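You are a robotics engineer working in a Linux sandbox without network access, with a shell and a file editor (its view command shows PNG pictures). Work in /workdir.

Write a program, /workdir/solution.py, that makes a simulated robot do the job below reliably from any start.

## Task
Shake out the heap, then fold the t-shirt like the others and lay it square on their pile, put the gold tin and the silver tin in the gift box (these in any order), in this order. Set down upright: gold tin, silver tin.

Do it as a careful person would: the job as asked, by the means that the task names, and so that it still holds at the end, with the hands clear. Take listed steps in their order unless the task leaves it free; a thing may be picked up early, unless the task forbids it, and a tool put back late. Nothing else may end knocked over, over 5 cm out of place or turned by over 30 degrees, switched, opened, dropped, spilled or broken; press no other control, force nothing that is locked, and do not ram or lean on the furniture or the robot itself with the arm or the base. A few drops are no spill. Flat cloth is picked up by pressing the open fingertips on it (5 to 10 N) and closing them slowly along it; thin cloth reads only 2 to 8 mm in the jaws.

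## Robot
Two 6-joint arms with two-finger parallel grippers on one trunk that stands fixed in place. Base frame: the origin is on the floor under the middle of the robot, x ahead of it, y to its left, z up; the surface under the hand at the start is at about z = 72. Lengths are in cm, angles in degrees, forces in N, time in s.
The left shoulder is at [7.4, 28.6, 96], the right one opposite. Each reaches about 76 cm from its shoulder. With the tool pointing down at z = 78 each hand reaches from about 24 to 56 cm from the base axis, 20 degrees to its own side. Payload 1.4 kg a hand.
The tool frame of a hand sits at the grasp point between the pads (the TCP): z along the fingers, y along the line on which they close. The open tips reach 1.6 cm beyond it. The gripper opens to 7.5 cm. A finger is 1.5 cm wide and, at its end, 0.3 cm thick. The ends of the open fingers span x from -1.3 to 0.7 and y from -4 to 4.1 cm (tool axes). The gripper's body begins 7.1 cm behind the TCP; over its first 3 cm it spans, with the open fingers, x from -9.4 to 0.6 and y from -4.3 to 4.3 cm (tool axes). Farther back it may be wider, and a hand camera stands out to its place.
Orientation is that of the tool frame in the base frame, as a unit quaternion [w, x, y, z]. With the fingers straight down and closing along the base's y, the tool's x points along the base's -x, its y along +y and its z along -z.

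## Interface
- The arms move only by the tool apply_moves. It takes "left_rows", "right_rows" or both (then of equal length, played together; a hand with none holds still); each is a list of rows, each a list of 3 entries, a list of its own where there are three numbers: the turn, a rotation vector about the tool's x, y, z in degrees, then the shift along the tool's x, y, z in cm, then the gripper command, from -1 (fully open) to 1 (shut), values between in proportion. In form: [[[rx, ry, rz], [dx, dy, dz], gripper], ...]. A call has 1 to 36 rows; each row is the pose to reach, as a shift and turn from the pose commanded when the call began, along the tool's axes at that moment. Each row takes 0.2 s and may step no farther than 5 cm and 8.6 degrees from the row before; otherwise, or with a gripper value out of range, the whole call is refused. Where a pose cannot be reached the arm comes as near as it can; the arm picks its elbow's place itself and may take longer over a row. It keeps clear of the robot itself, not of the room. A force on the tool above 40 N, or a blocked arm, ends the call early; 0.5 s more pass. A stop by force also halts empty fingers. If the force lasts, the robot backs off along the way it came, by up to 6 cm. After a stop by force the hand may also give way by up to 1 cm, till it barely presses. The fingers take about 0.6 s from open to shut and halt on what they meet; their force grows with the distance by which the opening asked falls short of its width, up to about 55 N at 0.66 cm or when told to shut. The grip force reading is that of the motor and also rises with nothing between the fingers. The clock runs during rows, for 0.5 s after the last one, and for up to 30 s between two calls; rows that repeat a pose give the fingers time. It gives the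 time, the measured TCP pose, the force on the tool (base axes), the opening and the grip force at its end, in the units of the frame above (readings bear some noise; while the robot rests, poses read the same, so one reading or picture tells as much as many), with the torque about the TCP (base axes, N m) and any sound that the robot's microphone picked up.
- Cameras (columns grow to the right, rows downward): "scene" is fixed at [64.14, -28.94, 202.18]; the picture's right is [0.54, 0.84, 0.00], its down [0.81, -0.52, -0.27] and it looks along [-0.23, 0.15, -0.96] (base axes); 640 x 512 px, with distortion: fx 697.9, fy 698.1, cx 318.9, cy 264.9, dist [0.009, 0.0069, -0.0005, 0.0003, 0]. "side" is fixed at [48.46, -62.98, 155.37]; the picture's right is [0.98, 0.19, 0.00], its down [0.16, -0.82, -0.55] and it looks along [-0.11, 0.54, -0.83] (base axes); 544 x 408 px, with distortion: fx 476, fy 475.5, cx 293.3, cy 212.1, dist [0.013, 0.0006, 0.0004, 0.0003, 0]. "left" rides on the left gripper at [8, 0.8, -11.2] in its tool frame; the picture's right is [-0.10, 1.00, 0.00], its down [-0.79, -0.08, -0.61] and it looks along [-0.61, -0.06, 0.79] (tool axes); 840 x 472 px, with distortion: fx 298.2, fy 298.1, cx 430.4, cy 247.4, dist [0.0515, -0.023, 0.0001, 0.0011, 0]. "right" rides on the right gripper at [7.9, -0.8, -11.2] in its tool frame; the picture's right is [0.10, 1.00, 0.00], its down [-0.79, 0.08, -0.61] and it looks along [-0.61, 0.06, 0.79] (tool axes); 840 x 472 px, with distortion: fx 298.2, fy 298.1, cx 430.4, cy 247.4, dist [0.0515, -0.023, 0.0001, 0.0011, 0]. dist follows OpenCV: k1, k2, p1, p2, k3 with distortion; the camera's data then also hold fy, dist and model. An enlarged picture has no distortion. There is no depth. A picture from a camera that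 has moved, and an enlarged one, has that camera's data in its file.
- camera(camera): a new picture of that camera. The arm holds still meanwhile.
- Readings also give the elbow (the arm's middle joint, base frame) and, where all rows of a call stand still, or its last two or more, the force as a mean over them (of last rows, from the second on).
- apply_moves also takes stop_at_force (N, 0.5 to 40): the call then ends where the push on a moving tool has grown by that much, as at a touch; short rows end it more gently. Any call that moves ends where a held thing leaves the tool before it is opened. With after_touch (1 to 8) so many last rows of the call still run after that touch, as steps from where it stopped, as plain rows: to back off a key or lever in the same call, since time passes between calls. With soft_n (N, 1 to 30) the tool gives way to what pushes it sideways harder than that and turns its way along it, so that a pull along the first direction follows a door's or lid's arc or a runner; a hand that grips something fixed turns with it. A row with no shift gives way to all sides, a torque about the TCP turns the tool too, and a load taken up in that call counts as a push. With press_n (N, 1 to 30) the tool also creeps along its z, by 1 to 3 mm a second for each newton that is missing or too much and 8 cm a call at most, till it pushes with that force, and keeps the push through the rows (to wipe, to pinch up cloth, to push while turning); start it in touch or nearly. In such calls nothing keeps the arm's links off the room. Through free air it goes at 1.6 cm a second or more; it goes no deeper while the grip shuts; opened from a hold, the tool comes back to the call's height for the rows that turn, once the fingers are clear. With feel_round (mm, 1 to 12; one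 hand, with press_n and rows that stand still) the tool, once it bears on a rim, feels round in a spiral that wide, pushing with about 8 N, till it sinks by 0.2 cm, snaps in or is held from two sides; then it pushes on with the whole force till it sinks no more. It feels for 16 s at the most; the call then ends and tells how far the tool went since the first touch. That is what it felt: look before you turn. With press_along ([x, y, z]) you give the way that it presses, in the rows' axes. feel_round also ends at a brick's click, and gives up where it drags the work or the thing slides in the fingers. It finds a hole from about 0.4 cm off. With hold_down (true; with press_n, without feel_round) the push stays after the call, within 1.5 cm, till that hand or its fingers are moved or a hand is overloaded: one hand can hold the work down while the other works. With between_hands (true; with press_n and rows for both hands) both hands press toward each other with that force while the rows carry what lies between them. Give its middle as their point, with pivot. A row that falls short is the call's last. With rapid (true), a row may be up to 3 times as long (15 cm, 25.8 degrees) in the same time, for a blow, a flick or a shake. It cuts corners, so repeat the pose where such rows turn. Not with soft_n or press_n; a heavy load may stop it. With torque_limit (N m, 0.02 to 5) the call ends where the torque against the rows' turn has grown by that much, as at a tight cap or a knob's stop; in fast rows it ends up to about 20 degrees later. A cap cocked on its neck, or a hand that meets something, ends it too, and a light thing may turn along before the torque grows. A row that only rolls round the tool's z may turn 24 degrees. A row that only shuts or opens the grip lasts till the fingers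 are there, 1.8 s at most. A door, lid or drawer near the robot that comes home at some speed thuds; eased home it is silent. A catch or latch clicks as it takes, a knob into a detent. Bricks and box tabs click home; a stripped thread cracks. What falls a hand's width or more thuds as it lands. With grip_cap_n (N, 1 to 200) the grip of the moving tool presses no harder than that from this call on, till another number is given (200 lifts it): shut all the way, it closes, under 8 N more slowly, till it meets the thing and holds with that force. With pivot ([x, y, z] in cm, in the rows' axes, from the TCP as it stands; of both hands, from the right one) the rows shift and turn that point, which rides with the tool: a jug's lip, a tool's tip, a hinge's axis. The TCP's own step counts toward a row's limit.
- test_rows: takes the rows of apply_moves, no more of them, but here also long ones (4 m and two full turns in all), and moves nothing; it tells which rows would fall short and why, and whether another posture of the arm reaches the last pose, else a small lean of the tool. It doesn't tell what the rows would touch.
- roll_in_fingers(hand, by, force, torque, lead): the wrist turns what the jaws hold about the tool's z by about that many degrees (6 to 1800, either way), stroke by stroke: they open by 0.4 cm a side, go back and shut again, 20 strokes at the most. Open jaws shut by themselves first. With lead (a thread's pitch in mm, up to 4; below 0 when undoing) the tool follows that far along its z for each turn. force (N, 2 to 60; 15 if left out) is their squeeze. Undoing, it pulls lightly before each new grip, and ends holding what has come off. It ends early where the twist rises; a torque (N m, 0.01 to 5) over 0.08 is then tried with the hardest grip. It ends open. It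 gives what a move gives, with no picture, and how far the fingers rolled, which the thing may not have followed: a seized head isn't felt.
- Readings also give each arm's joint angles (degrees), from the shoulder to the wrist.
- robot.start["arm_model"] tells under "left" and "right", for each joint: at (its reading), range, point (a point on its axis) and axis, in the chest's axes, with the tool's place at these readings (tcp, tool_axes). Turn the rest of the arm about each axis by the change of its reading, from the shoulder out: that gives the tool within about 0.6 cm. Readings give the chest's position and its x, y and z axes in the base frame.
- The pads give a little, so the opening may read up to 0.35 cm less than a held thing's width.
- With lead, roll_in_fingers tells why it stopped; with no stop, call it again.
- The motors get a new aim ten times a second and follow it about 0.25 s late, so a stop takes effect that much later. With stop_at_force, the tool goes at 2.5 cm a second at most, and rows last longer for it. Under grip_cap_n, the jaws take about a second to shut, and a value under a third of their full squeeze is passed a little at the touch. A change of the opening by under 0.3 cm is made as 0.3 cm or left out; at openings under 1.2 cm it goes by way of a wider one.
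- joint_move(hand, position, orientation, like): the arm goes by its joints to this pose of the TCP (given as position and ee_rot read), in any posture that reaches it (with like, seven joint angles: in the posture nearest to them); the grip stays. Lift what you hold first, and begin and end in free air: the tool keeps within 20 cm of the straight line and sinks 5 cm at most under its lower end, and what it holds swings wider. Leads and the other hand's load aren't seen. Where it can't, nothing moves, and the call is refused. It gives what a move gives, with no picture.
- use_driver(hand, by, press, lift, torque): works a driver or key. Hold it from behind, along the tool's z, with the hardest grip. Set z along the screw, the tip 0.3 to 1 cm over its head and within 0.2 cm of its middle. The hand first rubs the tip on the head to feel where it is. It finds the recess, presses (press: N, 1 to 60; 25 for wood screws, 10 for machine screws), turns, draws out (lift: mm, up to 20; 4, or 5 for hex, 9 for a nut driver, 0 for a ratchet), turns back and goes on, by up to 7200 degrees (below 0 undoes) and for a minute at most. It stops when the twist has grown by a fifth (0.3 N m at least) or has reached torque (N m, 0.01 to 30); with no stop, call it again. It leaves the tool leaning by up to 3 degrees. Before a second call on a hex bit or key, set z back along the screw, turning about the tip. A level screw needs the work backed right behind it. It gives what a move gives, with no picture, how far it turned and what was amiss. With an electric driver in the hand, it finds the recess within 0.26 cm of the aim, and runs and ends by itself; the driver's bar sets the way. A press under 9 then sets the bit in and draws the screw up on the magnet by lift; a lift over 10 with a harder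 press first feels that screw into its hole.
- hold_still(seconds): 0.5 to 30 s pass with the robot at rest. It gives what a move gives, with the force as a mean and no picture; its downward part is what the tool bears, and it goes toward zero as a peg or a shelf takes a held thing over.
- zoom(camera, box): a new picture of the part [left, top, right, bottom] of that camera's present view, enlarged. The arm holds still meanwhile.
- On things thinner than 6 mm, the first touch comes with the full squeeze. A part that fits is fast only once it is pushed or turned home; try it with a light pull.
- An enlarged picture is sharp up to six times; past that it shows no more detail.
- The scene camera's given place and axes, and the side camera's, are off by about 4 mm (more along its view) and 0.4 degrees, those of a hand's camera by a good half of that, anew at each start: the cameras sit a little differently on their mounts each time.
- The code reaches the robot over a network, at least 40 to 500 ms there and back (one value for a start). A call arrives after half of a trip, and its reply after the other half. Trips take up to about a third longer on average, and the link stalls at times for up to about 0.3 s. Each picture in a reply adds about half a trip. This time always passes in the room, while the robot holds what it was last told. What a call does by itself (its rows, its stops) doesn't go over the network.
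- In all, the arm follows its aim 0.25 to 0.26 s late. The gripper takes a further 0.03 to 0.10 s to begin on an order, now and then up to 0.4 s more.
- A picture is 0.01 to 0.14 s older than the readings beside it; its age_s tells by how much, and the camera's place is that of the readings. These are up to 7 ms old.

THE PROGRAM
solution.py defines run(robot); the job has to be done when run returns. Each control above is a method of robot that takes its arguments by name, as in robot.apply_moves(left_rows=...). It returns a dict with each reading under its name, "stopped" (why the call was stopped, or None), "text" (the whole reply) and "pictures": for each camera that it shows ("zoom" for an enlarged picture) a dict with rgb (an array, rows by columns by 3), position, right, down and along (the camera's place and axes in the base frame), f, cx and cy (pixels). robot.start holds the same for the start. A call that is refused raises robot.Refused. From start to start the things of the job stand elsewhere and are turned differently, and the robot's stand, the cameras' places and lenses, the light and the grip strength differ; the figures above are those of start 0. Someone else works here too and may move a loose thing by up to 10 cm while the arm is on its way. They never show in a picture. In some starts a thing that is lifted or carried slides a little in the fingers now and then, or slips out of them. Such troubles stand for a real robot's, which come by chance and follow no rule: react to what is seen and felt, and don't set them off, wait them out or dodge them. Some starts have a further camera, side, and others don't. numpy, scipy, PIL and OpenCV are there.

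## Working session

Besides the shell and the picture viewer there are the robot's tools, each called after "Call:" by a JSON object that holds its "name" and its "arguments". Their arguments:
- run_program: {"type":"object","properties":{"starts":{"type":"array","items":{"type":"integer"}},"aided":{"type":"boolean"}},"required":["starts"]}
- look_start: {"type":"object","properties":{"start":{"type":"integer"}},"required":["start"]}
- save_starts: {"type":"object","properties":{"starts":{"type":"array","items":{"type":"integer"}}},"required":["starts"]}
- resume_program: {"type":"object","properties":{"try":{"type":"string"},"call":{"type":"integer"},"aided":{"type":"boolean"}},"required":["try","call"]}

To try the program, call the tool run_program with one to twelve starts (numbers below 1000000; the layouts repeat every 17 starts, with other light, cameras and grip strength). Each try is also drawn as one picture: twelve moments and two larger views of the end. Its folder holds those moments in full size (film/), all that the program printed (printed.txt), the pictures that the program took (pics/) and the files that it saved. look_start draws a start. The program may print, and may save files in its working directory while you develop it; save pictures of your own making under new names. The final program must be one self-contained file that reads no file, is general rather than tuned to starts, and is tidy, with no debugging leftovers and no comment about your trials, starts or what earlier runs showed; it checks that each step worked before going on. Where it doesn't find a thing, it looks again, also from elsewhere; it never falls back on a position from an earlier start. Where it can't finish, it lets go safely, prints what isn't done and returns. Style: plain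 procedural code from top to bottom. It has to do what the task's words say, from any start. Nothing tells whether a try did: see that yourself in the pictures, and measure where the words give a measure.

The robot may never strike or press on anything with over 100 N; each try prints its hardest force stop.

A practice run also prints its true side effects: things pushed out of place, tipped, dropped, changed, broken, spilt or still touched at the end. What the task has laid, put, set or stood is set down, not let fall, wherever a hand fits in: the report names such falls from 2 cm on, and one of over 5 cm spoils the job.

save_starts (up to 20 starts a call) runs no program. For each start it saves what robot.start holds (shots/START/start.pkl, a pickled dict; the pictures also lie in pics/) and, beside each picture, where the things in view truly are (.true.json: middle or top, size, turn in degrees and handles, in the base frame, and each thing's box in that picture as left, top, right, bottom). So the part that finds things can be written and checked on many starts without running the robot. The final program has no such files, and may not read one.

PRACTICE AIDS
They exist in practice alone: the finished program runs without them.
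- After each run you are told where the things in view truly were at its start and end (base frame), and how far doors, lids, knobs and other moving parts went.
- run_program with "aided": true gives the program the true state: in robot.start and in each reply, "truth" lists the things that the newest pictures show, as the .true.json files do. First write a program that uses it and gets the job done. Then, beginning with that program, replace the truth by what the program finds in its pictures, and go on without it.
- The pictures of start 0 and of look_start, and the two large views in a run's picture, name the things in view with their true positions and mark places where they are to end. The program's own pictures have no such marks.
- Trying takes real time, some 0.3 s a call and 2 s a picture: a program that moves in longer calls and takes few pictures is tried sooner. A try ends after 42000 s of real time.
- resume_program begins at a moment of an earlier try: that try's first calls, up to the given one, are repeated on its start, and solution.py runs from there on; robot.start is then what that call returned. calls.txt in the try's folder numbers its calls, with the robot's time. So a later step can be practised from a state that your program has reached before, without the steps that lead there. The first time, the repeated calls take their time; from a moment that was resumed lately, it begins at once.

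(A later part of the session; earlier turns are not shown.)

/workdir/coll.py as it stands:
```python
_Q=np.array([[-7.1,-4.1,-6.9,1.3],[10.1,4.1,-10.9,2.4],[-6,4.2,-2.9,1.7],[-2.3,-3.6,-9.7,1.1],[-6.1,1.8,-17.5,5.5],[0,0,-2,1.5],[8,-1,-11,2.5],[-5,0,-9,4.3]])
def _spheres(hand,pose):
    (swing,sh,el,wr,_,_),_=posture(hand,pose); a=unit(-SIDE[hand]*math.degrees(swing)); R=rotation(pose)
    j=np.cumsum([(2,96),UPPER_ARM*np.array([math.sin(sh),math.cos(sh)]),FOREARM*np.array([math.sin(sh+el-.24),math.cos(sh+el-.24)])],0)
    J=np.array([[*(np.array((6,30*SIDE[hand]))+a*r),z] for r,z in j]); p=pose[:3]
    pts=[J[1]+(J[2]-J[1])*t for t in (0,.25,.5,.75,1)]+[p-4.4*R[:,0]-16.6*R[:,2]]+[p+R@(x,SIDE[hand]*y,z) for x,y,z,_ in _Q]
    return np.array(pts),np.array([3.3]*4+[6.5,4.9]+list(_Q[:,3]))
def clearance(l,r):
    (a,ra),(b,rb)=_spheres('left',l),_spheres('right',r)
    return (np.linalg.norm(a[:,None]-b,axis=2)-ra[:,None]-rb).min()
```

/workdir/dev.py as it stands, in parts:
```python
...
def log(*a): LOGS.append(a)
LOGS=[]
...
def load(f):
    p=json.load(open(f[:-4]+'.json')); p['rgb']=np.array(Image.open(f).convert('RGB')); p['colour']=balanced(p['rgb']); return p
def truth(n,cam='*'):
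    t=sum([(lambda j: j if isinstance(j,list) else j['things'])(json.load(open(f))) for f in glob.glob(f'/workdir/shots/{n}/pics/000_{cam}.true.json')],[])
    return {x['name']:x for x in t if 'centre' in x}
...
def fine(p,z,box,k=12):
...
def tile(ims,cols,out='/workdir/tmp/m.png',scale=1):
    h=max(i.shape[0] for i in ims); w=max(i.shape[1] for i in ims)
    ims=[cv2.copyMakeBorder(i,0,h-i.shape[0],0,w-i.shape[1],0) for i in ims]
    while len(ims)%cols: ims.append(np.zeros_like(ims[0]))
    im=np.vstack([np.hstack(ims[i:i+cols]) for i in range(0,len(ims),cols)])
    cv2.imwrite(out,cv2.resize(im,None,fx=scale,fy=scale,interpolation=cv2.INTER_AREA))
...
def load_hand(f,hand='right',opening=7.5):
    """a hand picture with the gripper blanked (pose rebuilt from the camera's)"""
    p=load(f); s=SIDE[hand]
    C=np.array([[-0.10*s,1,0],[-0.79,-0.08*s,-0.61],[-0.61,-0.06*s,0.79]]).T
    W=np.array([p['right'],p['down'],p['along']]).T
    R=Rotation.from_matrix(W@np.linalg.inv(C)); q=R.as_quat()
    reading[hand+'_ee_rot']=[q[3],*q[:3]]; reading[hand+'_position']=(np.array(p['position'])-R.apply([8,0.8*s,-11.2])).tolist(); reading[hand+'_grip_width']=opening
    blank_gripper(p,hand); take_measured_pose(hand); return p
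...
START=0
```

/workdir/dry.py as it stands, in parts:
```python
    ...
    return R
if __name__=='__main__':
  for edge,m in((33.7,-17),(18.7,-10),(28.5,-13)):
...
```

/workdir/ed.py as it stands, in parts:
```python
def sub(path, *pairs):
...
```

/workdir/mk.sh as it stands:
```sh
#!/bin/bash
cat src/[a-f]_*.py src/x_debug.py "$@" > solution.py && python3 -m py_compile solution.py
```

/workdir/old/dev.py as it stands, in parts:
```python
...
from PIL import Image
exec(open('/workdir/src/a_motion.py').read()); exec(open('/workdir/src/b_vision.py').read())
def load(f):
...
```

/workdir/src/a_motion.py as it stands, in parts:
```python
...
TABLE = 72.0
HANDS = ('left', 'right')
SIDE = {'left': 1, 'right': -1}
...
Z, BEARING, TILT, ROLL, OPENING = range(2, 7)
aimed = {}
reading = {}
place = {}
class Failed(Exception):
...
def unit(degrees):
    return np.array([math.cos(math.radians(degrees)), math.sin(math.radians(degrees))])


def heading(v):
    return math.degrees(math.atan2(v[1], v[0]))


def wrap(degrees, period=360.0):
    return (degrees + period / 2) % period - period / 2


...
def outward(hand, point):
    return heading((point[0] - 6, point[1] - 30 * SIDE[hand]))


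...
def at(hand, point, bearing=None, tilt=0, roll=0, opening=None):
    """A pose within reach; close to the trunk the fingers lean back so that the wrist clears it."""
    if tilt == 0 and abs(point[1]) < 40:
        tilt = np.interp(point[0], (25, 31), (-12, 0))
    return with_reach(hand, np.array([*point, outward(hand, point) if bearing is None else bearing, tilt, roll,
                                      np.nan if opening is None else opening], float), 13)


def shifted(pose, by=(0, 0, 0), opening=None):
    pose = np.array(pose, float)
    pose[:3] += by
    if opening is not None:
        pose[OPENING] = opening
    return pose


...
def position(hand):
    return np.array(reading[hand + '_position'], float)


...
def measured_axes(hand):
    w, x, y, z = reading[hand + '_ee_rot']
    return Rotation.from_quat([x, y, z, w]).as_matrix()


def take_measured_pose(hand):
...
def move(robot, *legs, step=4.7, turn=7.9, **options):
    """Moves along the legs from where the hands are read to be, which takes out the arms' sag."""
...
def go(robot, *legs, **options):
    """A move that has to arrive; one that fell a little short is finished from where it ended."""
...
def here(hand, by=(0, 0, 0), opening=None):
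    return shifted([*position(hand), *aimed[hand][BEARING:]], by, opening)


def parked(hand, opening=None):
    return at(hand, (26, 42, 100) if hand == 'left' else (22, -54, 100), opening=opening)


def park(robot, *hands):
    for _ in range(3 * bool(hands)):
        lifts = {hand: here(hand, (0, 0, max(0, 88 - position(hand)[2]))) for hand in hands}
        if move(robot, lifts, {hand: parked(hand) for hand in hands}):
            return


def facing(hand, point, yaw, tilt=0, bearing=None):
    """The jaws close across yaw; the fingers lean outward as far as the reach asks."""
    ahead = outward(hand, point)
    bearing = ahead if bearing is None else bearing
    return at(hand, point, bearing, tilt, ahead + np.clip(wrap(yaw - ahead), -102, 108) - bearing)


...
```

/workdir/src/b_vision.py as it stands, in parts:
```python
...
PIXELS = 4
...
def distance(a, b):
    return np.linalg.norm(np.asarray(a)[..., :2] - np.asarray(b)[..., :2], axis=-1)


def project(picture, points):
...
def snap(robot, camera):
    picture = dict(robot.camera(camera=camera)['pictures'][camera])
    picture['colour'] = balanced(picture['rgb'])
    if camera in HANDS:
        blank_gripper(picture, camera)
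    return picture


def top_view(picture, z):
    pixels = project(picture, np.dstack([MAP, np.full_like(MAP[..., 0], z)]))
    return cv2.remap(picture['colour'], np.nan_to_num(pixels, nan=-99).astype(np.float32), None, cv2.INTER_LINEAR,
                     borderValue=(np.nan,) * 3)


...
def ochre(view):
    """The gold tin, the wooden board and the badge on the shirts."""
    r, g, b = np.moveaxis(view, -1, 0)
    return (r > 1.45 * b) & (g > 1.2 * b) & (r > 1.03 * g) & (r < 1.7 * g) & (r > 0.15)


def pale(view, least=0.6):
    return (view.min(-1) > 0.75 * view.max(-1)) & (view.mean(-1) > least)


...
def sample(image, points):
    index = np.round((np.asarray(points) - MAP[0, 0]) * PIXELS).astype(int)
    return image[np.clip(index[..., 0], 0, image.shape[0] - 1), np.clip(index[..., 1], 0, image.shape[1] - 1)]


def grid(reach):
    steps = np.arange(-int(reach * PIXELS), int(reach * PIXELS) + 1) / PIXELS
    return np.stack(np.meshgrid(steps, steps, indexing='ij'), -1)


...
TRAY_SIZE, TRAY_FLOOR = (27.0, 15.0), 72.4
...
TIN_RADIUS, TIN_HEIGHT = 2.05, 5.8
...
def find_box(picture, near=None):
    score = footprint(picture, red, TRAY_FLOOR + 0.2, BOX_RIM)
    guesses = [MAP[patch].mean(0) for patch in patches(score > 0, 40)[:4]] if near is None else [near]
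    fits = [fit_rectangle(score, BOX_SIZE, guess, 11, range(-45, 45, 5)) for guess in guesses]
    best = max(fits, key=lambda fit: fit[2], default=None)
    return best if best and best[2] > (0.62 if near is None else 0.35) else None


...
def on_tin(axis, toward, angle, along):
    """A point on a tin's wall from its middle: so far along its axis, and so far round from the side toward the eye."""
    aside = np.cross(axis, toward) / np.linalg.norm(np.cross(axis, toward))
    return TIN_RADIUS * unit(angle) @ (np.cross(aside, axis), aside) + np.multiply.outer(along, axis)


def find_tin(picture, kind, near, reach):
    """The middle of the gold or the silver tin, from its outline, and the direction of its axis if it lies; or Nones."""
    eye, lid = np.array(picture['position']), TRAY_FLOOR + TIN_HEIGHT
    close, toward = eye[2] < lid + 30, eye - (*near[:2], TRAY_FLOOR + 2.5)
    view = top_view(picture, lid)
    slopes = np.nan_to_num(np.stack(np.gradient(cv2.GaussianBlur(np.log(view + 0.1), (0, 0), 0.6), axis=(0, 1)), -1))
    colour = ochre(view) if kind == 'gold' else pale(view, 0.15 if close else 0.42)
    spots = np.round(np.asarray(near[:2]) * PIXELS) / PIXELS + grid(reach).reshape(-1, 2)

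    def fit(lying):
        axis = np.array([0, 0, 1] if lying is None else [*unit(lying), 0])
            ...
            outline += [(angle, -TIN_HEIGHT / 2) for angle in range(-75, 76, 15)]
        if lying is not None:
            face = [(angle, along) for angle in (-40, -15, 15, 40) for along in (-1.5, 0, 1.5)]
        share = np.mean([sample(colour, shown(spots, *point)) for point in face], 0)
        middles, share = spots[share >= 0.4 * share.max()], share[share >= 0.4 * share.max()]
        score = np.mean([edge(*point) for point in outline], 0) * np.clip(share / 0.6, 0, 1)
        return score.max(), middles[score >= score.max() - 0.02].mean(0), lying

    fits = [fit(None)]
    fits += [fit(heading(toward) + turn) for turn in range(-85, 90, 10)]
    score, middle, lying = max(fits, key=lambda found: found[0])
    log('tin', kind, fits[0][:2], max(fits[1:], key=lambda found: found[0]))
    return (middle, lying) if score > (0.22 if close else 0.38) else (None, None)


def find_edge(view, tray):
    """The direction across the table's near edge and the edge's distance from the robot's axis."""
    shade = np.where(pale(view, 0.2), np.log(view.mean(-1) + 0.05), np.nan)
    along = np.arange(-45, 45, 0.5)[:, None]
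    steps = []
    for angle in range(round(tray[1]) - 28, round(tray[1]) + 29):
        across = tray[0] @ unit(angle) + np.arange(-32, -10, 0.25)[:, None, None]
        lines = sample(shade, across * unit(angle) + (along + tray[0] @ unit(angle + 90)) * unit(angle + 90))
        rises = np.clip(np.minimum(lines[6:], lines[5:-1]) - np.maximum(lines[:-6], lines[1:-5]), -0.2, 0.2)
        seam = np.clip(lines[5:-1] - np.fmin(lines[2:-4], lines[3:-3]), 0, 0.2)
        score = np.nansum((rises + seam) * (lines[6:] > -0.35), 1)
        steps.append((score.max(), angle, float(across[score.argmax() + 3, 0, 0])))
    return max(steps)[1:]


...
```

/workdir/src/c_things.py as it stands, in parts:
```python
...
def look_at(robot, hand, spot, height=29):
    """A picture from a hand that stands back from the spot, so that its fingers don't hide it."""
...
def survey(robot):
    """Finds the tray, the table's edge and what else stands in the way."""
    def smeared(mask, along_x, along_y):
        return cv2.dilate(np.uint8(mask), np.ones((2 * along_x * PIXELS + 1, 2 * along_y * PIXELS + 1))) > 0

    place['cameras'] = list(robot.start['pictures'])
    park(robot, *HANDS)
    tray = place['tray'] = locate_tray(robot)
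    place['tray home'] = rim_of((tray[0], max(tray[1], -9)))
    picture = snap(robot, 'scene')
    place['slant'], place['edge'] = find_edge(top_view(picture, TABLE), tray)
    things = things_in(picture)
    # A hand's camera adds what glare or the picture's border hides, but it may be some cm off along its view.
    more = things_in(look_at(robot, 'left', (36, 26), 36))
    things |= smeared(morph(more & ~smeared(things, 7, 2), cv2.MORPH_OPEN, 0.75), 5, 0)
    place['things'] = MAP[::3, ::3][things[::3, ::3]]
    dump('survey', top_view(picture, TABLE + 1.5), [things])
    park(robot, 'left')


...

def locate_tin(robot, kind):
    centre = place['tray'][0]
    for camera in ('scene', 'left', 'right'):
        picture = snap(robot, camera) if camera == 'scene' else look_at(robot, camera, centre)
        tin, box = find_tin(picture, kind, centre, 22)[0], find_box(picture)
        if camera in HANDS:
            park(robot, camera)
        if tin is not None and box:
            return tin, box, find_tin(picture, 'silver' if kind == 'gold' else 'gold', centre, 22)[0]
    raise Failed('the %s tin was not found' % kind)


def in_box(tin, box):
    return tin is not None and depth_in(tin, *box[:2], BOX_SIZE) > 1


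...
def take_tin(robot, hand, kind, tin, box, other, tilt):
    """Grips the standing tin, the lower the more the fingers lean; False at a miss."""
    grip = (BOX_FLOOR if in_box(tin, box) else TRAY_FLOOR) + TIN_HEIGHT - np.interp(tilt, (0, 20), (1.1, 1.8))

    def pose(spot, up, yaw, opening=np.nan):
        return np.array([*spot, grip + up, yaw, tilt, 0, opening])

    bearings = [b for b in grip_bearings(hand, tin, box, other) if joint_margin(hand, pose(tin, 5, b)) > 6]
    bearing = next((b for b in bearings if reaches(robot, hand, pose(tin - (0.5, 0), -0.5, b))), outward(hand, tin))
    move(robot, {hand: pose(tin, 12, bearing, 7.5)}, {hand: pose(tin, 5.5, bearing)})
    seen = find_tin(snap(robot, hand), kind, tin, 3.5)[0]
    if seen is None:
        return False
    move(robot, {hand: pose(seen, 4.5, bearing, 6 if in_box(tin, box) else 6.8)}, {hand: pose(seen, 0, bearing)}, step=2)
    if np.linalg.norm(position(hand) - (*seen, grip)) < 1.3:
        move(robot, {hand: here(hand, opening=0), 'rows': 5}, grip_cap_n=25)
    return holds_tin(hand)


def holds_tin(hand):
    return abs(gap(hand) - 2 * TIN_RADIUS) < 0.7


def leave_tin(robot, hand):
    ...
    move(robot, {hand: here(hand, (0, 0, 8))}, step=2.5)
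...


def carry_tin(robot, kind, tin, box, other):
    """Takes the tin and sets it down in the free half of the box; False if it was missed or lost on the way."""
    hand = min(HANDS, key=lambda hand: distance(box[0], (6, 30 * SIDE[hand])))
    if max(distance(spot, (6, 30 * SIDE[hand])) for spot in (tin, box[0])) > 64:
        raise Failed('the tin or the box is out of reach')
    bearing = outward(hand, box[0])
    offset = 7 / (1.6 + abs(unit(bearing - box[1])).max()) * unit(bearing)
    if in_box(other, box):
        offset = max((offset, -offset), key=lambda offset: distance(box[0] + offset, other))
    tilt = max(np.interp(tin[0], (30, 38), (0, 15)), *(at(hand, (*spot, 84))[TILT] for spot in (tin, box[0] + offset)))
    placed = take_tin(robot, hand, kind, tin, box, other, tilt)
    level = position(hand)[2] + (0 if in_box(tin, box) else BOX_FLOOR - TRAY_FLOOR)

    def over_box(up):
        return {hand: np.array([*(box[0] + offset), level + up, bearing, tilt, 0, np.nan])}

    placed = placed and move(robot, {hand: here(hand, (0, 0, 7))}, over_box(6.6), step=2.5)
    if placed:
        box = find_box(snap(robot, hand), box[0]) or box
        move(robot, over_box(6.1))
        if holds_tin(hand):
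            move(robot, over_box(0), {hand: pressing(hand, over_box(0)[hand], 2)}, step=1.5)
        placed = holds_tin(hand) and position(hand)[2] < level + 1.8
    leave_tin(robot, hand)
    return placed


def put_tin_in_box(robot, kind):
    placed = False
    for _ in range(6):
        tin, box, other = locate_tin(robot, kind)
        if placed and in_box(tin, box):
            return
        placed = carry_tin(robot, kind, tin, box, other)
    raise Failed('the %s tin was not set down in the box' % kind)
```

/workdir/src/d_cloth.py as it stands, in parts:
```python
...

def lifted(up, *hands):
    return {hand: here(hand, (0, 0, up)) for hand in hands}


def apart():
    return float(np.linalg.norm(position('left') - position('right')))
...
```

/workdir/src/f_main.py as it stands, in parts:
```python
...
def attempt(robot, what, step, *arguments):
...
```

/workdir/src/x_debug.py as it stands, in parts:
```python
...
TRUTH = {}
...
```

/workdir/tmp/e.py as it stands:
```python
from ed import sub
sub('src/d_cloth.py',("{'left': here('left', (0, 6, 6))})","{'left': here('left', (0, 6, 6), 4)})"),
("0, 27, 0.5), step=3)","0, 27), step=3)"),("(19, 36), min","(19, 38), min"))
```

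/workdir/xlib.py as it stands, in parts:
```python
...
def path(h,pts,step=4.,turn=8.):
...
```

```bash
cd /workdir && cat > tmp/ly.py <<'EOF'
from dev import *
import ast,time
ims=[]
CASES=[]
for s in (117,119,120,121,122,124):
    T=[ast.literal_eval(l[5:]) for l in open(f'runs/063_start{s}/log.txt') if l.startswith('TRUE')]
    fs=sorted(glob.glob(f'runs/063_start{s}/pics/*.png'))[-5:]
    for i,t in enumerate(T):
        CASES.append((s,t['name'].split()[0],t,fs[0],fs[1+2*i],fs[2+2*i]))
if __name__=='__main__':
  for s,kind,t,sc,far,close in CASES:
    p=load_hand(close); u,v=project(p,np.array(t['centre'])).astype(int)
    im=cv2.copyMakeBorder(p['rgb'][:,:,::-1],100,100,100,100,0)[v+10:v+190,u+10:u+190]
    im=cv2.resize(im,None,fx=1.5,fy=1.5); cv2.putText(im,f'{s} {kind}',(2,12),0,0.45,(255,0,0),1); ims.append(im)
    LOGS.clear(); t0=time.time(); r=find_tin(p,kind,t['centre'][:2],3.5); a=LOGS[-1]
    r2=find_tin(load(sc),kind,t['centre'][:2],22); b=LOGS[-1]
    r3=find_tin(load_hand(far),kind,t['centre'][:2],22); c=LOGS[-1]
    f=lambda a:'up %.2f d%.1f | ly %.2f d%.1f a%4.0f'%(a[2][0],distance(a[2][1],t['centre']),a[3][0],distance(a[3][1],t['centre']),wrap(a[3][2],180))
    print(s,kind[:4],t['tilt'],'yaw',wrap(t['yaw'],180),' CLOSE',f(a),' SCENE',f(b),' FAR',f(c))
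  tile(ims,6)
EOF
python3 tmp/ly.py
```

```text
117 gold 0 yaw -86.0  CLOSE up 0.66 d1.1 | ly 0.49 d0.6 a  -8  SCENE up 0.65 d0.8 | ly 0.34 d0.8 a  19  FAR up 0.76 d1.6 | ly 0.52 d2.6 a  50
117 silv 89 yaw -83.0  CLOSE up 0.22 d1.2 | ly 0.45 d1.1 a   6  SCENE up 0.46 d1.7 | ly 0.48 d0.5 a   8  FAR up 0.54 d0.5 | ly 0.43 d1.4 a  13
119 gold 89 yaw 60.0  CLOSE up 0.32 d1.3 | ly 0.55 d1.1 a -17  SCENE up 0.44 d0.9 | ly 0.55 d0.9 a -32  FAR up 0.33 d0.5 | ly 0.47 d1.7 a -21
119 silv 0 yaw 65.0  CLOSE up 0.43 d0.6 | ly 0.33 d2.7 a -36  SCENE up 0.78 d0.7 | ly 0.36 d14.4 a  51  FAR up 0.71 d1.3 | ly 0.38 d3.4 a -50
120 gold 89 yaw -46.0  CLOSE up 0.41 d0.7 | ly 0.49 d0.6 a  45  SCENE up 0.34 d0.7 | ly 0.44 d0.2 a  46  FAR up 0.42 d2.8 | ly 0.40 d2.1 a  43
120 silv 89 yaw 53.0  CLOSE up 0.24 d2.9 | ly 0.39 d0.9 a -34  SCENE up 0.30 d4.9 | ly 0.52 d9.6 a  86  FAR up 0.35 d4.7 | ly 0.36 d4.7 a  84
121 gold 89 yaw -12.0  CLOSE up 0.32 d1.0 | ly 0.51 d0.1 a  79  SCENE up 0.39 d0.2 | ly 0.40 d1.0 a  78  FAR up 0.43 d2.4 | ly 0.51 d0.5 a  76
121 silv 81 yaw -8.0  CLOSE up 0.37 d1.9 | ly 0.40 d0.1 a -87  SCENE up 0.40 d0.5 | ly 0.49 d13.0 a  88  FAR up 0.33 d2.7 | ly 0.44 d0.5 a -79
122 gold 89 yaw -44.0  CLOSE up 0.42 d2.5 | ly 0.55 d0.9 a  40  SCENE up 0.29 d1.1 | ly 0.49 d1.5 a  48  FAR up 0.61 d5.6 | ly 0.51 d1.8 a  37
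122 silv 89 yaw 84.0  CLOSE up 0.39 d2.7 | ly 0.43 d1.3 a -77  SCENE up 0.40 d1.8 | ly 0.42 d9.7 a  88  FAR up 0.40 d5.7 | ly 0.41 d2.2 a   1
124 gold 89 yaw 9.0  CLOSE up 0.29 d1.7 | ly 0.56 d1.2 a -74  SCENE up 0.35 d1.5 | ly 0.44 d1.8 a -86  FAR up 0.37 d1.9 | ly 0.59 d3.5 a -77
124 silv 89 yaw 3.0  CLOSE up 0.32 d1.9 | ly 0.36 d1.7 a -65  SCENE up 0.38 d0.8 | ly 0.50 d7.7 a   5  FAR up 0.28 d15.6 | ly 0.40 d3.4 a -75
```

View /workdir/tmp/m.png

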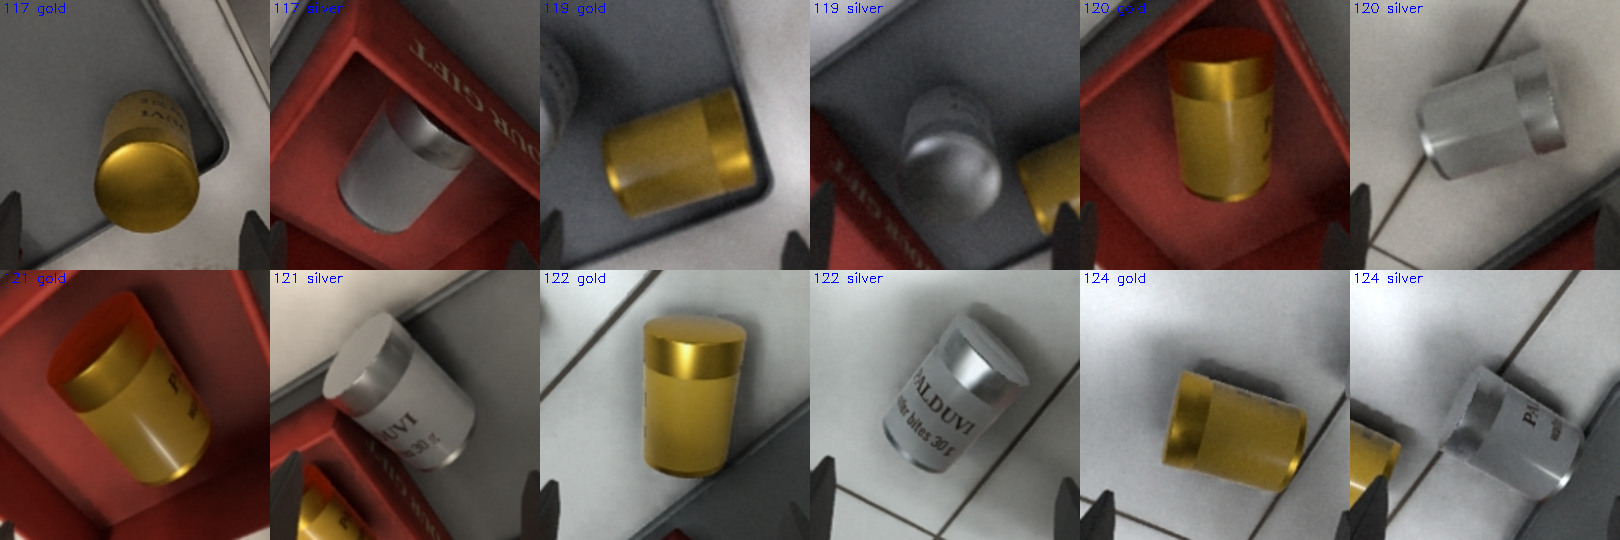

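```bash
cd /workdir && cat > tmp/ly2.py <<'EOF'
from dev import *
import sys; sys.path.insert(0,'tmp')
from ly import CASES
ims=[]
for s,kind,t,sc,far,close in CASES[1::2]:
    p=load(sc); c=t['centre']
    ims.append(fine(p,74.5,(int(c[0])-14,int(c[0])+14,int(c[1])-17,int(c[1])+17),14))
tile(ims,3)
EOF
python3 tmp/ly2.py
```

```text
(no output)
```

View /workdir/tmp/m.png

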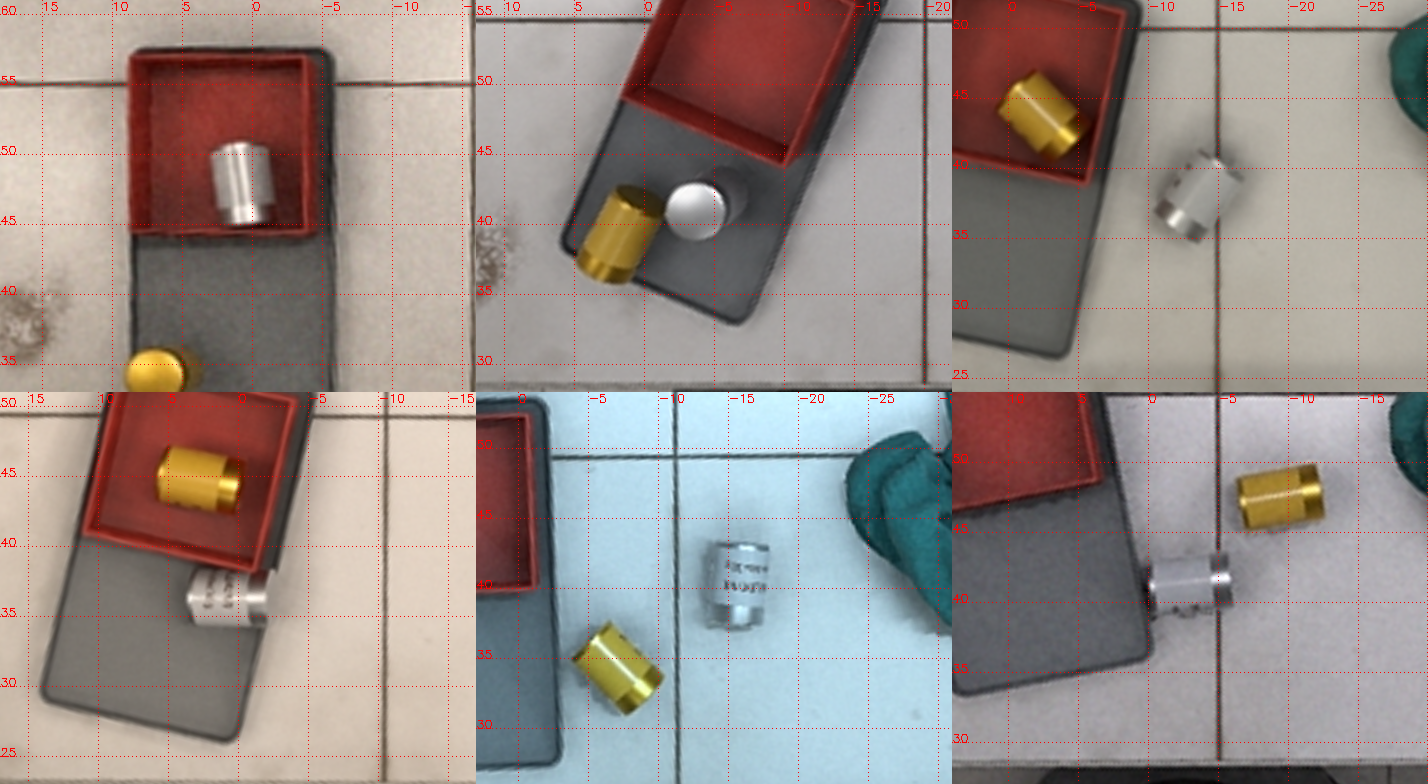

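```bash
cd /workdir && cat > tmp/ft.py <<'EOF'
def find_tin(picture, kind, near, reach, MODE=0):
    """The middle of the gold or the silver tin, from its outline, and the direction of its lid if it lies; or Nones."""
    eye, lid = np.array(picture['position']), TRAY_FLOOR + TIN_HEIGHT
    close, toward = eye[2] < lid + 30, eye - (*near[:2], TRAY_FLOOR + 2.5)
    view = top_view(picture, lid)
    slopes = np.nan_to_num(np.stack(np.gradient(cv2.GaussianBlur(np.log(view + 0.1), (0, 0), 0.6), axis=(0, 1)), -1))
    colour = ochre(view) if kind == 'gold' else pale(view, 0.15 if close else 0.42)
    spots = np.round(np.asarray(near[:2]) * PIXELS) / PIXELS + grid(reach).reshape(-1, 2)
    half = TIN_HEIGHT / 2

    def fit(lying):
        axis = np.array([0, 0, 1] if lying is None else [*unit(lying), 0])
        level = TRAY_FLOOR + (half if lying is None else TIN_RADIUS)

        def shown(middles, angle, along, size=1):
            point = size * on_tin(axis, toward, angle, 0) + along * axis
            return eye[:2] + (middles + point[:2] - eye[:2]) * (eye[2] - lid) / (eye[2] - level - point[2])

        def edge(point, beside):
            runs = heading(shown(near[:2], *beside) - shown(near[:2], *point))
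            slope = sample(slopes, shown(middles, *point))
            across, lengthwise = (np.linalg.norm(slope @ unit(runs + turn), axis=-1) for turn in (90, 0))
            return (across - lengthwise) / (np.hypot(across, lengthwise) + 0.05)

        def ring(along, spread):
            return [edge((angle, along), (angle + 1, along)) for angle in range(-spread, spread + 1, 15)]

        sides = [[edge((angle, along), (angle, along + 0.1)) for along in np.linspace(-2, 2, 7)] for angle in ()]
        face = ([(angle, half, 0.7) for angle in range(0, 360, 30)] if lying is None else
                [(angle, along) for angle in (-40, -15, 15, 40) for along in (-1.5, 0, 1.5)])
        share = np.mean([sample(colour, shown(spots, *point)) for point in face], 0)
        middles, share = spots[share >= 0.4 * share.max()], share[share >= 0.4 * share.max()]
        sides = [[edge((angle, along), (angle, along + 0.1)) for along in np.linspace(-2, 2, 7)] for angle in (-82, 82)]
        if lying is None:
            score = np.mean(ring(half, 180)[1:] + (sides[0] + sides[1] + ring(-half, 75) if close else []), 0)
        else:
            parts = np.array([np.mean(part, 0) for part in (*sides, ring(half, 60), ring(1.5, 60), ring(-half, 60))])
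            score = [parts.mean(0), np.sort(parts, 0)[:3].mean(0), np.sqrt(np.maximum(parts, 0)).mean(0) ** 2, np.sort(parts, 0)[:4].mean(0)][MODE]
        score = score * np.clip(share / 0.6, 0, 1)
        return score.max(), middles[score >= score.max() - 0.02].mean(0) if lying is None else middles[score.argmax()], lying

    return [fit(None)] + [fit(heading(toward) + turn) for turn in range(-175, 180, 10)]
EOF
cat > tmp/ly3.py <<'EOF'
from dev import *
import sys,time; sys.path.insert(0,'tmp')
from ly import CASES
exec(open('tmp/ft.py').read())
LID={(117,'silver'):187,(119,'gold'):150,(120,'gold'):-136,(120,'silver'):143,(121,'gold'):-102,(121,'silver'):-98,(122,'gold'):-134,(122,'silver'):174,(124,'gold'):-81,(124,'silver'):-87}
for MODE in map(int,sys.argv[1:]):
  print('MODE',MODE)
  for s,kind,t,sc,far,close in CASES:
    out=''
    for name,p,reach in (('CLOSE',load_hand(close),3.5),('SCENE',load(sc),16)):
        t0=time.time(); F=find_tin(p,kind,t['centre'][:2],reach,MODE); b=max(F[1:],key=lambda f:f[0]); o=max([f for f in F[1:] if abs(wrap(f[2]-b[2]))>120],key=lambda f:f[0])
        out+=' %s up %.2f d%4.1f | ly %.2f (opp %.2f) d%4.1f a%5.0f %.0fs'%(name,F[0][0],distance(F[0][1],t['centre']),b[0],o[0],distance(b[1],t['centre']),wrap(b[2]-LID.get((s,kind),0)),time.time()-t0)
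    print(s,kind[:4],'%2d'%t['tilt'],out)
EOF
(python3 tmp/ly3.py 0 > tmp/o0.txt &  python3 tmp/ly3.py 1 > tmp/o1.txt; wait); cat tmp/o0.txt tmp/o1.txt
```

```text
MODE 0
117 gold  0  CLOSE up 0.66 d 1.1 | ly 0.39 (opp 0.35) d 2.6 a  152 0s SCENE up 0.65 d 0.8 | ly 0.38 (opp 0.37) d 1.0 a  -81 1s
117 silv 89  CLOSE up 0.22 d 1.2 | ly 0.47 (opp 0.45) d 2.8 a -171 1s SCENE up 0.46 d 1.7 | ly 0.40 (opp 0.32) d 0.8 a    1 4s
119 gold 89  CLOSE up 0.32 d 1.3 | ly 0.49 (opp 0.40) d 0.9 a    3 1s SCENE up 0.44 d 0.9 | ly 0.53 (opp 0.43) d 0.9 a   -2 1s
119 silv  0  CLOSE up 0.43 d 0.6 | ly 0.33 (opp 0.28) d 3.4 a  -16 1s SCENE up 0.78 d 0.7 | ly 0.40 (opp 0.32) d 4.9 a  -29 4s
120 gold 89  CLOSE up 0.41 d 0.7 | ly 0.38 (opp 0.38) d 0.6 a    1 0s SCENE up 0.34 d 0.7 | ly 0.45 (opp 0.34) d 0.0 a    2 1s
120 silv 89  CLOSE up 0.24 d 2.9 | ly 0.30 (opp 0.29) d 2.7 a  123 1s SCENE up 0.30 d 5.1 | ly 0.41 (opp 0.34) d 9.6 a  -57 4s
121 gold 89  CLOSE up 0.32 d 1.0 | ly 0.45 (opp 0.38) d 0.1 a    1 0s SCENE up 0.39 d 0.2 | ly 0.41 (opp 0.32) d 1.0 a    0 1s
121 silv 81  CLOSE up 0.37 d 1.9 | ly 0.51 (opp 0.42) d 0.1 a   11 1s SCENE up 0.40 d 0.5 | ly 0.41 (opp 0.35) d12.8 a -174 4s
122 gold 89  CLOSE up 0.42 d 2.5 | ly 0.50 (opp 0.48) d 0.9 a  174 0s SCENE up 0.29 d 1.1 | ly 0.45 (opp 0.35) d 1.4 a    2 1s
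122 silv 89  CLOSE up 0.39 d 2.7 | ly 0.41 (opp 0.34) d 0.4 a  169 1s SCENE up 0.40 d 1.8 | ly 0.36 (opp 0.34) d 1.6 a -176 4s
124 gold 89  CLOSE up 0.29 d 1.7 | ly 0.50 (opp 0.43) d 1.0 a    7 1s SCENE up 0.35 d 1.5 | ly 0.43 (opp 0.42) d 0.1 a    5 1s
124 silv 89  CLOSE up 0.32 d 1.9 | ly 0.41 (opp 0.34) d 1.7 a    2 1s SCENE up 0.38 d 0.8 | ly 0.41 (opp 0.36) d11.7 a  -88 4s
MODE 1
117 gold  0  CLOSE up 0.66 d 1.1 | ly 0.30 (opp 0.27) d 2.8 a  162 0s SCENE up 0.65 d 0.8 | ly 0.30 (opp 0.23) d 0.6 a  159 1s
117 silv 89  CLOSE up 0.22 d 1.2 | ly 0.33 (opp 0.32) d 2.6 a -161 1s SCENE up 0.46 d 1.7 | ly 0.23 (opp 0.22) d18.2 a   41 4s
119 gold 89  CLOSE up 0.32 d 1.3 | ly 0.33 (opp 0.18) d 0.9 a    3 1s SCENE up 0.44 d 0.9 | ly 0.41 (opp 0.24) d 0.9 a   -2 1s
119 silv  0  CLOSE up 0.43 d 0.6 | ly 0.22 (opp 0.22) d 3.4 a  164 1s SCENE up 0.78 d 0.7 | ly 0.27 (opp 0.19) d 4.7 a  -19 3s
120 gold 89  CLOSE up 0.41 d 0.7 | ly 0.23 (opp 0.22) d 0.6 a    1 0s SCENE up 0.34 d 0.7 | ly 0.32 (opp 0.21) d 0.4 a    2 1s
120 silv 89  CLOSE up 0.24 d 2.9 | ly 0.23 (opp 0.20) d 2.7 a  123 1s SCENE up 0.30 d 5.1 | ly 0.26 (opp 0.22) d 0.6 a  -97 4s
121 gold 89  CLOSE up 0.32 d 1.0 | ly 0.32 (opp 0.23) d 0.1 a    1 0s SCENE up 0.39 d 0.2 | ly 0.26 (opp 0.16) d 1.0 a    0 1s
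121 silv 81  CLOSE up 0.37 d 1.9 | ly 0.36 (opp 0.24) d 0.5 a   21 1s SCENE up 0.40 d 0.5 | ly 0.23 (opp 0.19) d12.3 a -174 3s
122 gold 89  CLOSE up 0.42 d 2.5 | ly 0.37 (opp 0.35) d 0.9 a  174 0s SCENE up 0.29 d 1.1 | ly 0.27 (opp 0.13) d 1.4 a    2 1s
122 silv 89  CLOSE up 0.39 d 2.7 | ly 0.33 (opp 0.25) d 0.4 a  169 1s SCENE up 0.40 d 1.8 | ly 0.33 (opp 0.30) d 1.6 a -176 4s
124 gold 89  CLOSE up 0.29 d 1.7 | ly 0.37 (opp 0.25) d 1.0 a    7 0s SCENE up 0.35 d 1.5 | ly 0.27 (opp 0.23) d 1.8 a  175 1s
124 silv 89  CLOSE up 0.32 d 1.9 | ly 0.34 (opp 0.22) d 1.7 a    2 1s SCENE up 0.38 d 0.8 | ly 0.27 (opp 0.24) d 1.5 a -178 4s
```

```bash
cd /workdir && cat > tmp/ly4.py <<'EOF'
from dev import *
import sys,time; sys.path.insert(0,'tmp')
from ly import CASES
LID={(117,'silver'):187,(119,'gold'):150,(120,'gold'):-136,(120,'silver'):143,(121,'gold'):-102,(121,'silver'):-98,(122,'gold'):-134,(122,'silver'):174,(124,'gold'):-81,(124,'silver'):-87}
ims=[]
def lid_end(picture, middle, lying):
    axis, middle = np.array([*unit(lying), 0]), np.array([*middle, TRAY_FLOOR + TIN_RADIUS])
    along = np.arange(-4.5, 4.5, 0.05)
    wall = [middle + on_tin(axis, picture['position'] - middle, angle, along) for angle in range(-45, 46, 3)]
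    wall = cv2.remap(picture['colour'], project(picture, wall).astype(np.float32), None, cv2.INTER_LINEAR)
    rings = np.percentile(np.nan_to_num(abs(np.log(wall[:, 6:]+0.1) - np.log(wall[:, :-6]+0.1)).max(-1)), 50, axis=0)
    rings = rings / (rings + 0.1)
    def fit(side):
        return max(np.interp(shift + side * scale * np.array([-2.9, -1.5, 1.5, 2.9]), along[3:-3], rings) @ (1, -1, 1, 1) for shift in np.arange(-1, 1.01, 0.05) for scale in (0.92, 1, 1.08))
    im=cv2.resize(np.clip(np.nan_to_num(wall)*215,0,255).astype(np.uint8)[:,:,::-1],(360,124))
    g=np.zeros((60,360,3),np.uint8); cv2.polylines(g,[np.int32(np.c_[np.arange(len(rings))*2+6,59-rings*55])],False,(255,255,255)); ims.append(np.vstack([im,g]))
    return fit(1), fit(-1)
for s,kind,t,sc,far,close in CASES:
    if (s,kind) not in LID: continue
    p=load_hand(close); find_tin(p,kind,t['centre'][:2],3.5); sc,m,a=LOGS[-1][3]
    a=LID[s,kind]+wrap(a-LID[s,kind],180)
    print(s,kind,round(a-LID[s,kind]),np.round(lid_end(p,m,a),2))
tile(ims,4)
EOF
python3 tmp/ly4.py
```

```text
117 silver -1 [2.06 1.52]
119 gold 13 [2.1  1.67]
120 gold 1 [2.38 1.38]
120 silver 3 [1.78 1.32]
121 gold 1 [2.47 1.89]
121 silver 11 [2.09 1.23]
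122 gold -6 [2.28 1.65]
122 silver -71 [1.26 1.4 ]
124 gold 7 [2.38 1.51]
124 silver 22 [1.51 1.5 ]
```

View /workdir/tmp/m.png

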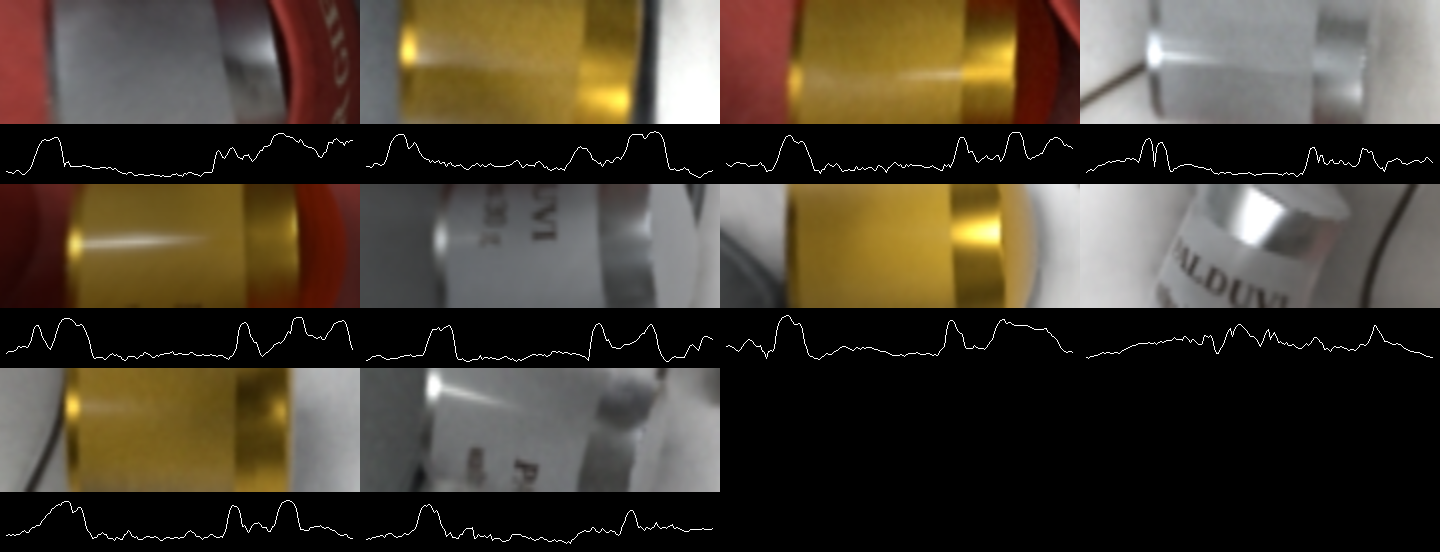

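```bash
cd /workdir && cat > tmp/e1.py <<'EOF'
from ed import sub
sub('src/b_vision.py',
('''def find_tin(picture, kind, near, reach):
    """The middle of the gold or the silver tin, from its outline, and the direction of its axis if it lies; or Nones."""
''','''def fit_tin(picture, kind, near, reach, may_lie=False):
    """How well the gold or the silver tin's outline fits at best, its middle there and, if it lies, its axis' direction."""
'''),
(('''    fits = [fit(None)]
''','''def find_edge'''),'''    axes = [None, *(heading(toward) + np.arange(-85, 90, 10) if may_lie else ())]
    return max(map(fit, axes), key=lambda found: found[0])


def find_tin(picture, kind, near, reach, least):
    score, middle, _ = fit_tin(picture, kind, near, reach)
    log('tin', kind, score, middle)
    return middle if score > least else None


def lid_side(picture, middle, direction):
    """1 if the lying tin's lid points this way, else -1, and how far along the tin lies; from the lid's lower edge."""
    axis, along = np.array([*unit(direction), 0]), np.arange(-5.5, 5.5, 0.05)
    wall = [middle + on_tin(axis, picture['position'] - middle, angle, along) for angle in range(-45, 46, 3)]
    wall = np.log(cv2.remap(picture['colour'], np.float32(project(picture, wall)), None, cv2.INTER_LINEAR) + 0.1)
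    rings = np.median(np.nan_to_num(abs(wall[:, 6:] - wall[:, :-6]).max(-1)), 0)

    def fit(side, shift, scale):
        places = shift + side * scale * np.array([-TIN_HEIGHT / 2, -1.5, 1.5, TIN_HEIGHT / 2])
        return np.interp(places, along[3:-3], rings / (rings + 0.1)) @ (1, -1, 1, 1), side, shift

    return max(fit(side, shift, scale) for side in (1, -1) for shift in along[70:-70] for scale in (0.93, 1, 1.07))[1:]


def changes_in(picture, earlier):
    """The picture without the parts that are as in the earlier one."""
    changed = np.uint8(abs(picture['colour'] - earlier['colour']).max(-1) > 0.1)
    changed = cv2.dilate(cv2.erode(changed, np.ones((3, 3))), np.ones((21, 21)))
    return {**picture, 'colour': np.where(changed[..., None], picture['colour'], np.nan)}


'''))
sub('src/c_things.py',
("    picture = snap(robot, 'scene')\n    place['slant']","    picture = place['tins standing'] = snap(robot, 'scene')\n    place['slant']"),
(('def locate_tin','def in_box'),'''def tin_area():
    return place['tray'][0] - (0, 6), 22


def locate_tin(robot, kind):
    for camera in ('scene', 'left', 'right'):
        picture = snap(robot, camera) if camera == 'scene' else look_at(robot, camera, place['tray'][0])
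        tin, box = find_tin(picture, kind, *tin_area(), 0.45), find_box(picture)
        if camera in HANDS:
            park(robot, camera)
        if tin is not None and box:
            return tin, box, find_tin(picture, 'silver' if kind == 'gold' else 'gold', *tin_area(), 0.38)
    raise Failed('the %s tin was not found standing' % kind)


'''),
("find_tin(snap(robot, hand), kind, tin, 3.5)[0]","find_tin(snap(robot, hand), kind, tin, 3.5, 0.22)"),
('''    hand = min(HANDS, key=lambda hand: distance(box[0], (6, 30 * SIDE[hand])))
    if max(distance(spot, (6, 30 * SIDE[hand])) for spot in (tin, box[0])) > 64:
''','''    farthest, hand = min((distance([tin, box[0]], (6, 30 * SIDE[hand])).max(), hand) for hand in HANDS)
    if farthest > 64:
'''),
('''def put_tin_in_box(robot, kind):
    placed = False
    for _ in range(6):
''','''def take_lying_tin(robot, kind, rough):
    """Grips the tin across its middle; False if it doesn't lie there or is missed."""
    over = at('right', (*rough, TABLE + 10), opening=7.5)
    move(robot, {'right': shifted(over, (0, 0, 8))}, {'right': over})
    score, tin, axis = fit_tin(snap(robot, 'right'), kind, rough, 3, may_lie=True)
    log('lying', kind, score, tin, axis)
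    if axis is None or score < 0.28:
        return False
    pose = facing('right', (*tin, TRAY_FLOOR + TIN_RADIUS + 0.5), over[BEARING] + wrap(axis - over[BEARING], 180))
    move(robot, {'right': shifted(pose, (0, 0, 6.5), 6)}, {'right': pose}, step=2)
    if np.linalg.norm(position('right') - pose[:3]) < 1.5:
        move(robot, {'right': here('right', opening=0), 'rows': 5}, grip_cap_n=25)
    return holds_tin('right')


def stand_tin_up(robot):
    """Lays the held tin on the free table, takes it again from aslant and swings it up onto its foot."""
    bearing = math.degrees(math.asin(np.clip(place['tray'][0][1] + 6, -6, 15) / 37))

    def hand(along, z, tilt, opening=np.nan):
        return {'right': np.array([*((6, -30) + (37 + along) * unit(bearing)), TABLE + z, bearing, tilt, 0, opening])}

    laid = here('right')
    laid[:3] = hand(0, TIN_RADIUS + 0.4, 0)['right'][:3]
    laid[BEARING] += wrap(bearing - heading(measured_axes('right')[:2, 1]) + 90)
    go(robot, lifted(8, 'right'), {'right': shifted(laid, (0, 0, 8))}, {'right': laid}, step=2.5)
    if not holds_tin('right'):
        return
    side, along = lid_side(snap(robot, 'right'), position('right') - (0, 0, 0.4), bearing)
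    log('lid', side, along)
    before, after = (-22, 50)[::side]
    move(robot, {'right': here('right', opening=5.6), 'rows': 2}, hand(along, TIN_RADIUS + 0.6, before))
    move(robot, hand(along, TIN_RADIUS + 0.5, before), {**hand(along, TIN_RADIUS + 0.5, before, 0), 'rows': 5})
    go(robot, hand(along, 5, before), hand(along, 5, after), hand(along, TIN_HEIGHT / 2 + 0.6, after), step=1.5)


def raise_fallen_tin(robot, kind):
    """Stands the tin up if it has fallen over."""
    for _ in range(3):
        picture = snap(robot, 'scene')
        if find_tin(picture, kind, *tin_area(), 0.52) is not None:
            place['tins standing'] = picture
            return
        score, rough, _ = fit_tin(changes_in(picture, place['tins standing']), kind, *tin_area(), may_lie=True)
        log('fallen?', kind, score, rough)
        if score < 0.3 or distance(rough, (6, -30)) > 62:
            return
        if take_lying_tin(robot, kind, rough):
            stand_tin_up(robot)
        leave_tin(robot, 'right')


def put_tin_in_box(robot, kind):
    placed = False
    for _ in range(6):
        raise_fallen_tin(robot, kind)
'''))
# one reference picture for each tin
sub('src/c_things.py',
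("picture = place['tins standing'] = snap(robot, 'scene')","picture = place['gold standing'] = place['silver standing'] = snap(robot, 'scene')"),
("place['tins standing'] = picture","place[kind + ' standing'] = picture"),
("changes_in(picture, place['tins standing'])","changes_in(picture, place[kind + ' standing'])"))
sub('src/d_cloth.py',('''def lifted(up, *hands):
    return {hand: here(hand, (0, 0, up)) for hand in hands}


''',''))
sub('src/a_motion.py',('''def parked(hand''','''def lifted(up, *hands):
    return {hand: here(hand, (0, 0, up)) for hand in hands}


def parked(hand'''))
EOF
python3 tmp/e1.py && cat > src/t8.py <<'EOF'

def topple(robot, kind, rng):
    snap(robot, 'scene')
    t = TRUTH[kind + ' tin']; tin = np.array(t['centre'][:2]); b = TRUTH['gift box']; box = (np.array(b['centre'][:2]), b['yaw'] + 90)
    other = np.array(TRUTH[('gold' if kind == 'silver' else 'silver') + ' tin']['centre'][:2])
    hand = 'right'
    if take_tin(robot, hand, kind, tin, box, other, at(hand, (*tin, 84))[TILT]):
        where = rng.integers(3) if kind == 'gold' else 1 + rng.integers(2)
        spot = [box[0] + rng.uniform(-1.5, 1.5, 2), tin + rng.uniform(-1, 1, 2), box[0] + (-6, -14)][where]
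        p = aimed[hand].copy()
        move(robot, lifted(8, hand), {hand: np.array([*spot, 83, outward(hand, spot) + rng.uniform(-70, 70), p[TILT] + rng.choice([42, 42, -40]), 0, np.nan])})
    leave_tin(robot, hand)
def _run(robot):
    reading.update(robot.start)
    for hand in HANDS:
        take_measured_pose(hand)
    survey(robot)
    rng = np.random.default_rng(START)
    for kind in ('gold', 'silver'):
        place[kind + ' standing'] = snap(robot, 'scene')
        topple(robot, kind, rng)
        snap(robot, 'scene'); log('TRUE', TRUTH[kind + ' tin'])
        attempt(robot, kind, put_tin_in_box, kind)
EOF
./mk.sh && python3 undef.py; python3 - <<'EOF'
from dev import *
for n in range(17):
    t=truth(n); h=[v for k,v in t.items() if 'promo' in k]; tr=[v for k,v in t.items() if 'tray' in k]
    print(n, h[0]['centre'] if h else None, h[0]['size'] if h else None, tr[0]['centre'] if tr else None)
EOF
```

```text
unused {'resume'}Traceback (most recent call last):
  File "<stdin>", line 4, in <module>
KeyError: 'size'
```

```bash
cd /workdir && python3 - <<'EOF'
from dev import *
for n in range(17):
    t=truth(n); h=[v for k,v in t.items() if 'promo' in k]; tr=[v for k,v in t.items() if 'tray' in k]
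    ty=tr[0]['centre'][1] if tr else 0
    b=math.degrees(math.asin(np.clip(ty + 6, -6, 15) / 37)); sp=(6,-30)+37*unit(b)
    print(n, h[0]['centre'] if h else None, tr[0]['centre'] if tr else None, sp.round(), round(distance(sp,h[0]['centre'])) if h else '')
EOF
```

```text
0 [53.8, -41.2, 75.5] [47.9, -5.5, 72.5] [ 43. -30.] 16
1 [45.2, -38.9, 75.5] [40.6, 0.3, 72.5] [ 42. -24.] 15
2 [46.3, -32.1, 75.6] [40.9, 5.0, 72.5] [ 41. -19.] 14
3 [45.2, -33.9, 75.5] [40.8, 6.2, 72.5] [ 41. -18.] 17
4 [48.8, -46.1, 75.5] [41.4, -9.3, 72.5] [ 43. -33.] 14
5 [50.2, -28.9, 75.5] [47.6, 9.3, 72.5] [ 40. -15.] 17
6 [52.7, -37.9, 75.6] [44.1, 2.3, 72.5] [ 42. -22.] 19
7 [51.3, -42.1, 75.6] [47.2, -6.6, 72.5] [ 43. -31.] 14
8 [52.7, -47.9, 75.6] [45.5, -6.1, 72.5] [ 43. -30.] 20
9 [40.2, -33.9, 75.5] [35.5, 9.1, 72.5] [ 40. -15.] 19
10 [52.7, -37.9, 75.6] [45.1, 1.7, 72.5] [ 42. -22.] 19
11 [56.3, -47.1, 75.6] [50.3, -9.5, 72.5] [ 43. -34.] 19
12 [43.8, -41.1, 75.5] [36.4, -6.1, 72.5] [ 43. -30.] 11
13 [51.3, -47.1, 75.6] [45.7, -9.2, 72.5] [ 43. -33.] 16
14 [48.8, -36.1, 75.5] [42.9, 1.1, 72.5] [ 42. -23.] 15
15 [52.7, -37.9, 75.6] [44.1, 2.5, 72.5] [ 42. -22.] 20
16 [12.5, -56.5, 75.5] [29.7, -26.3, 72.5] [ 43. -36.] 36
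```

```bash
cd /workdir && ./mk.sh src/t8.py && echo ok
```

```text
ok
```

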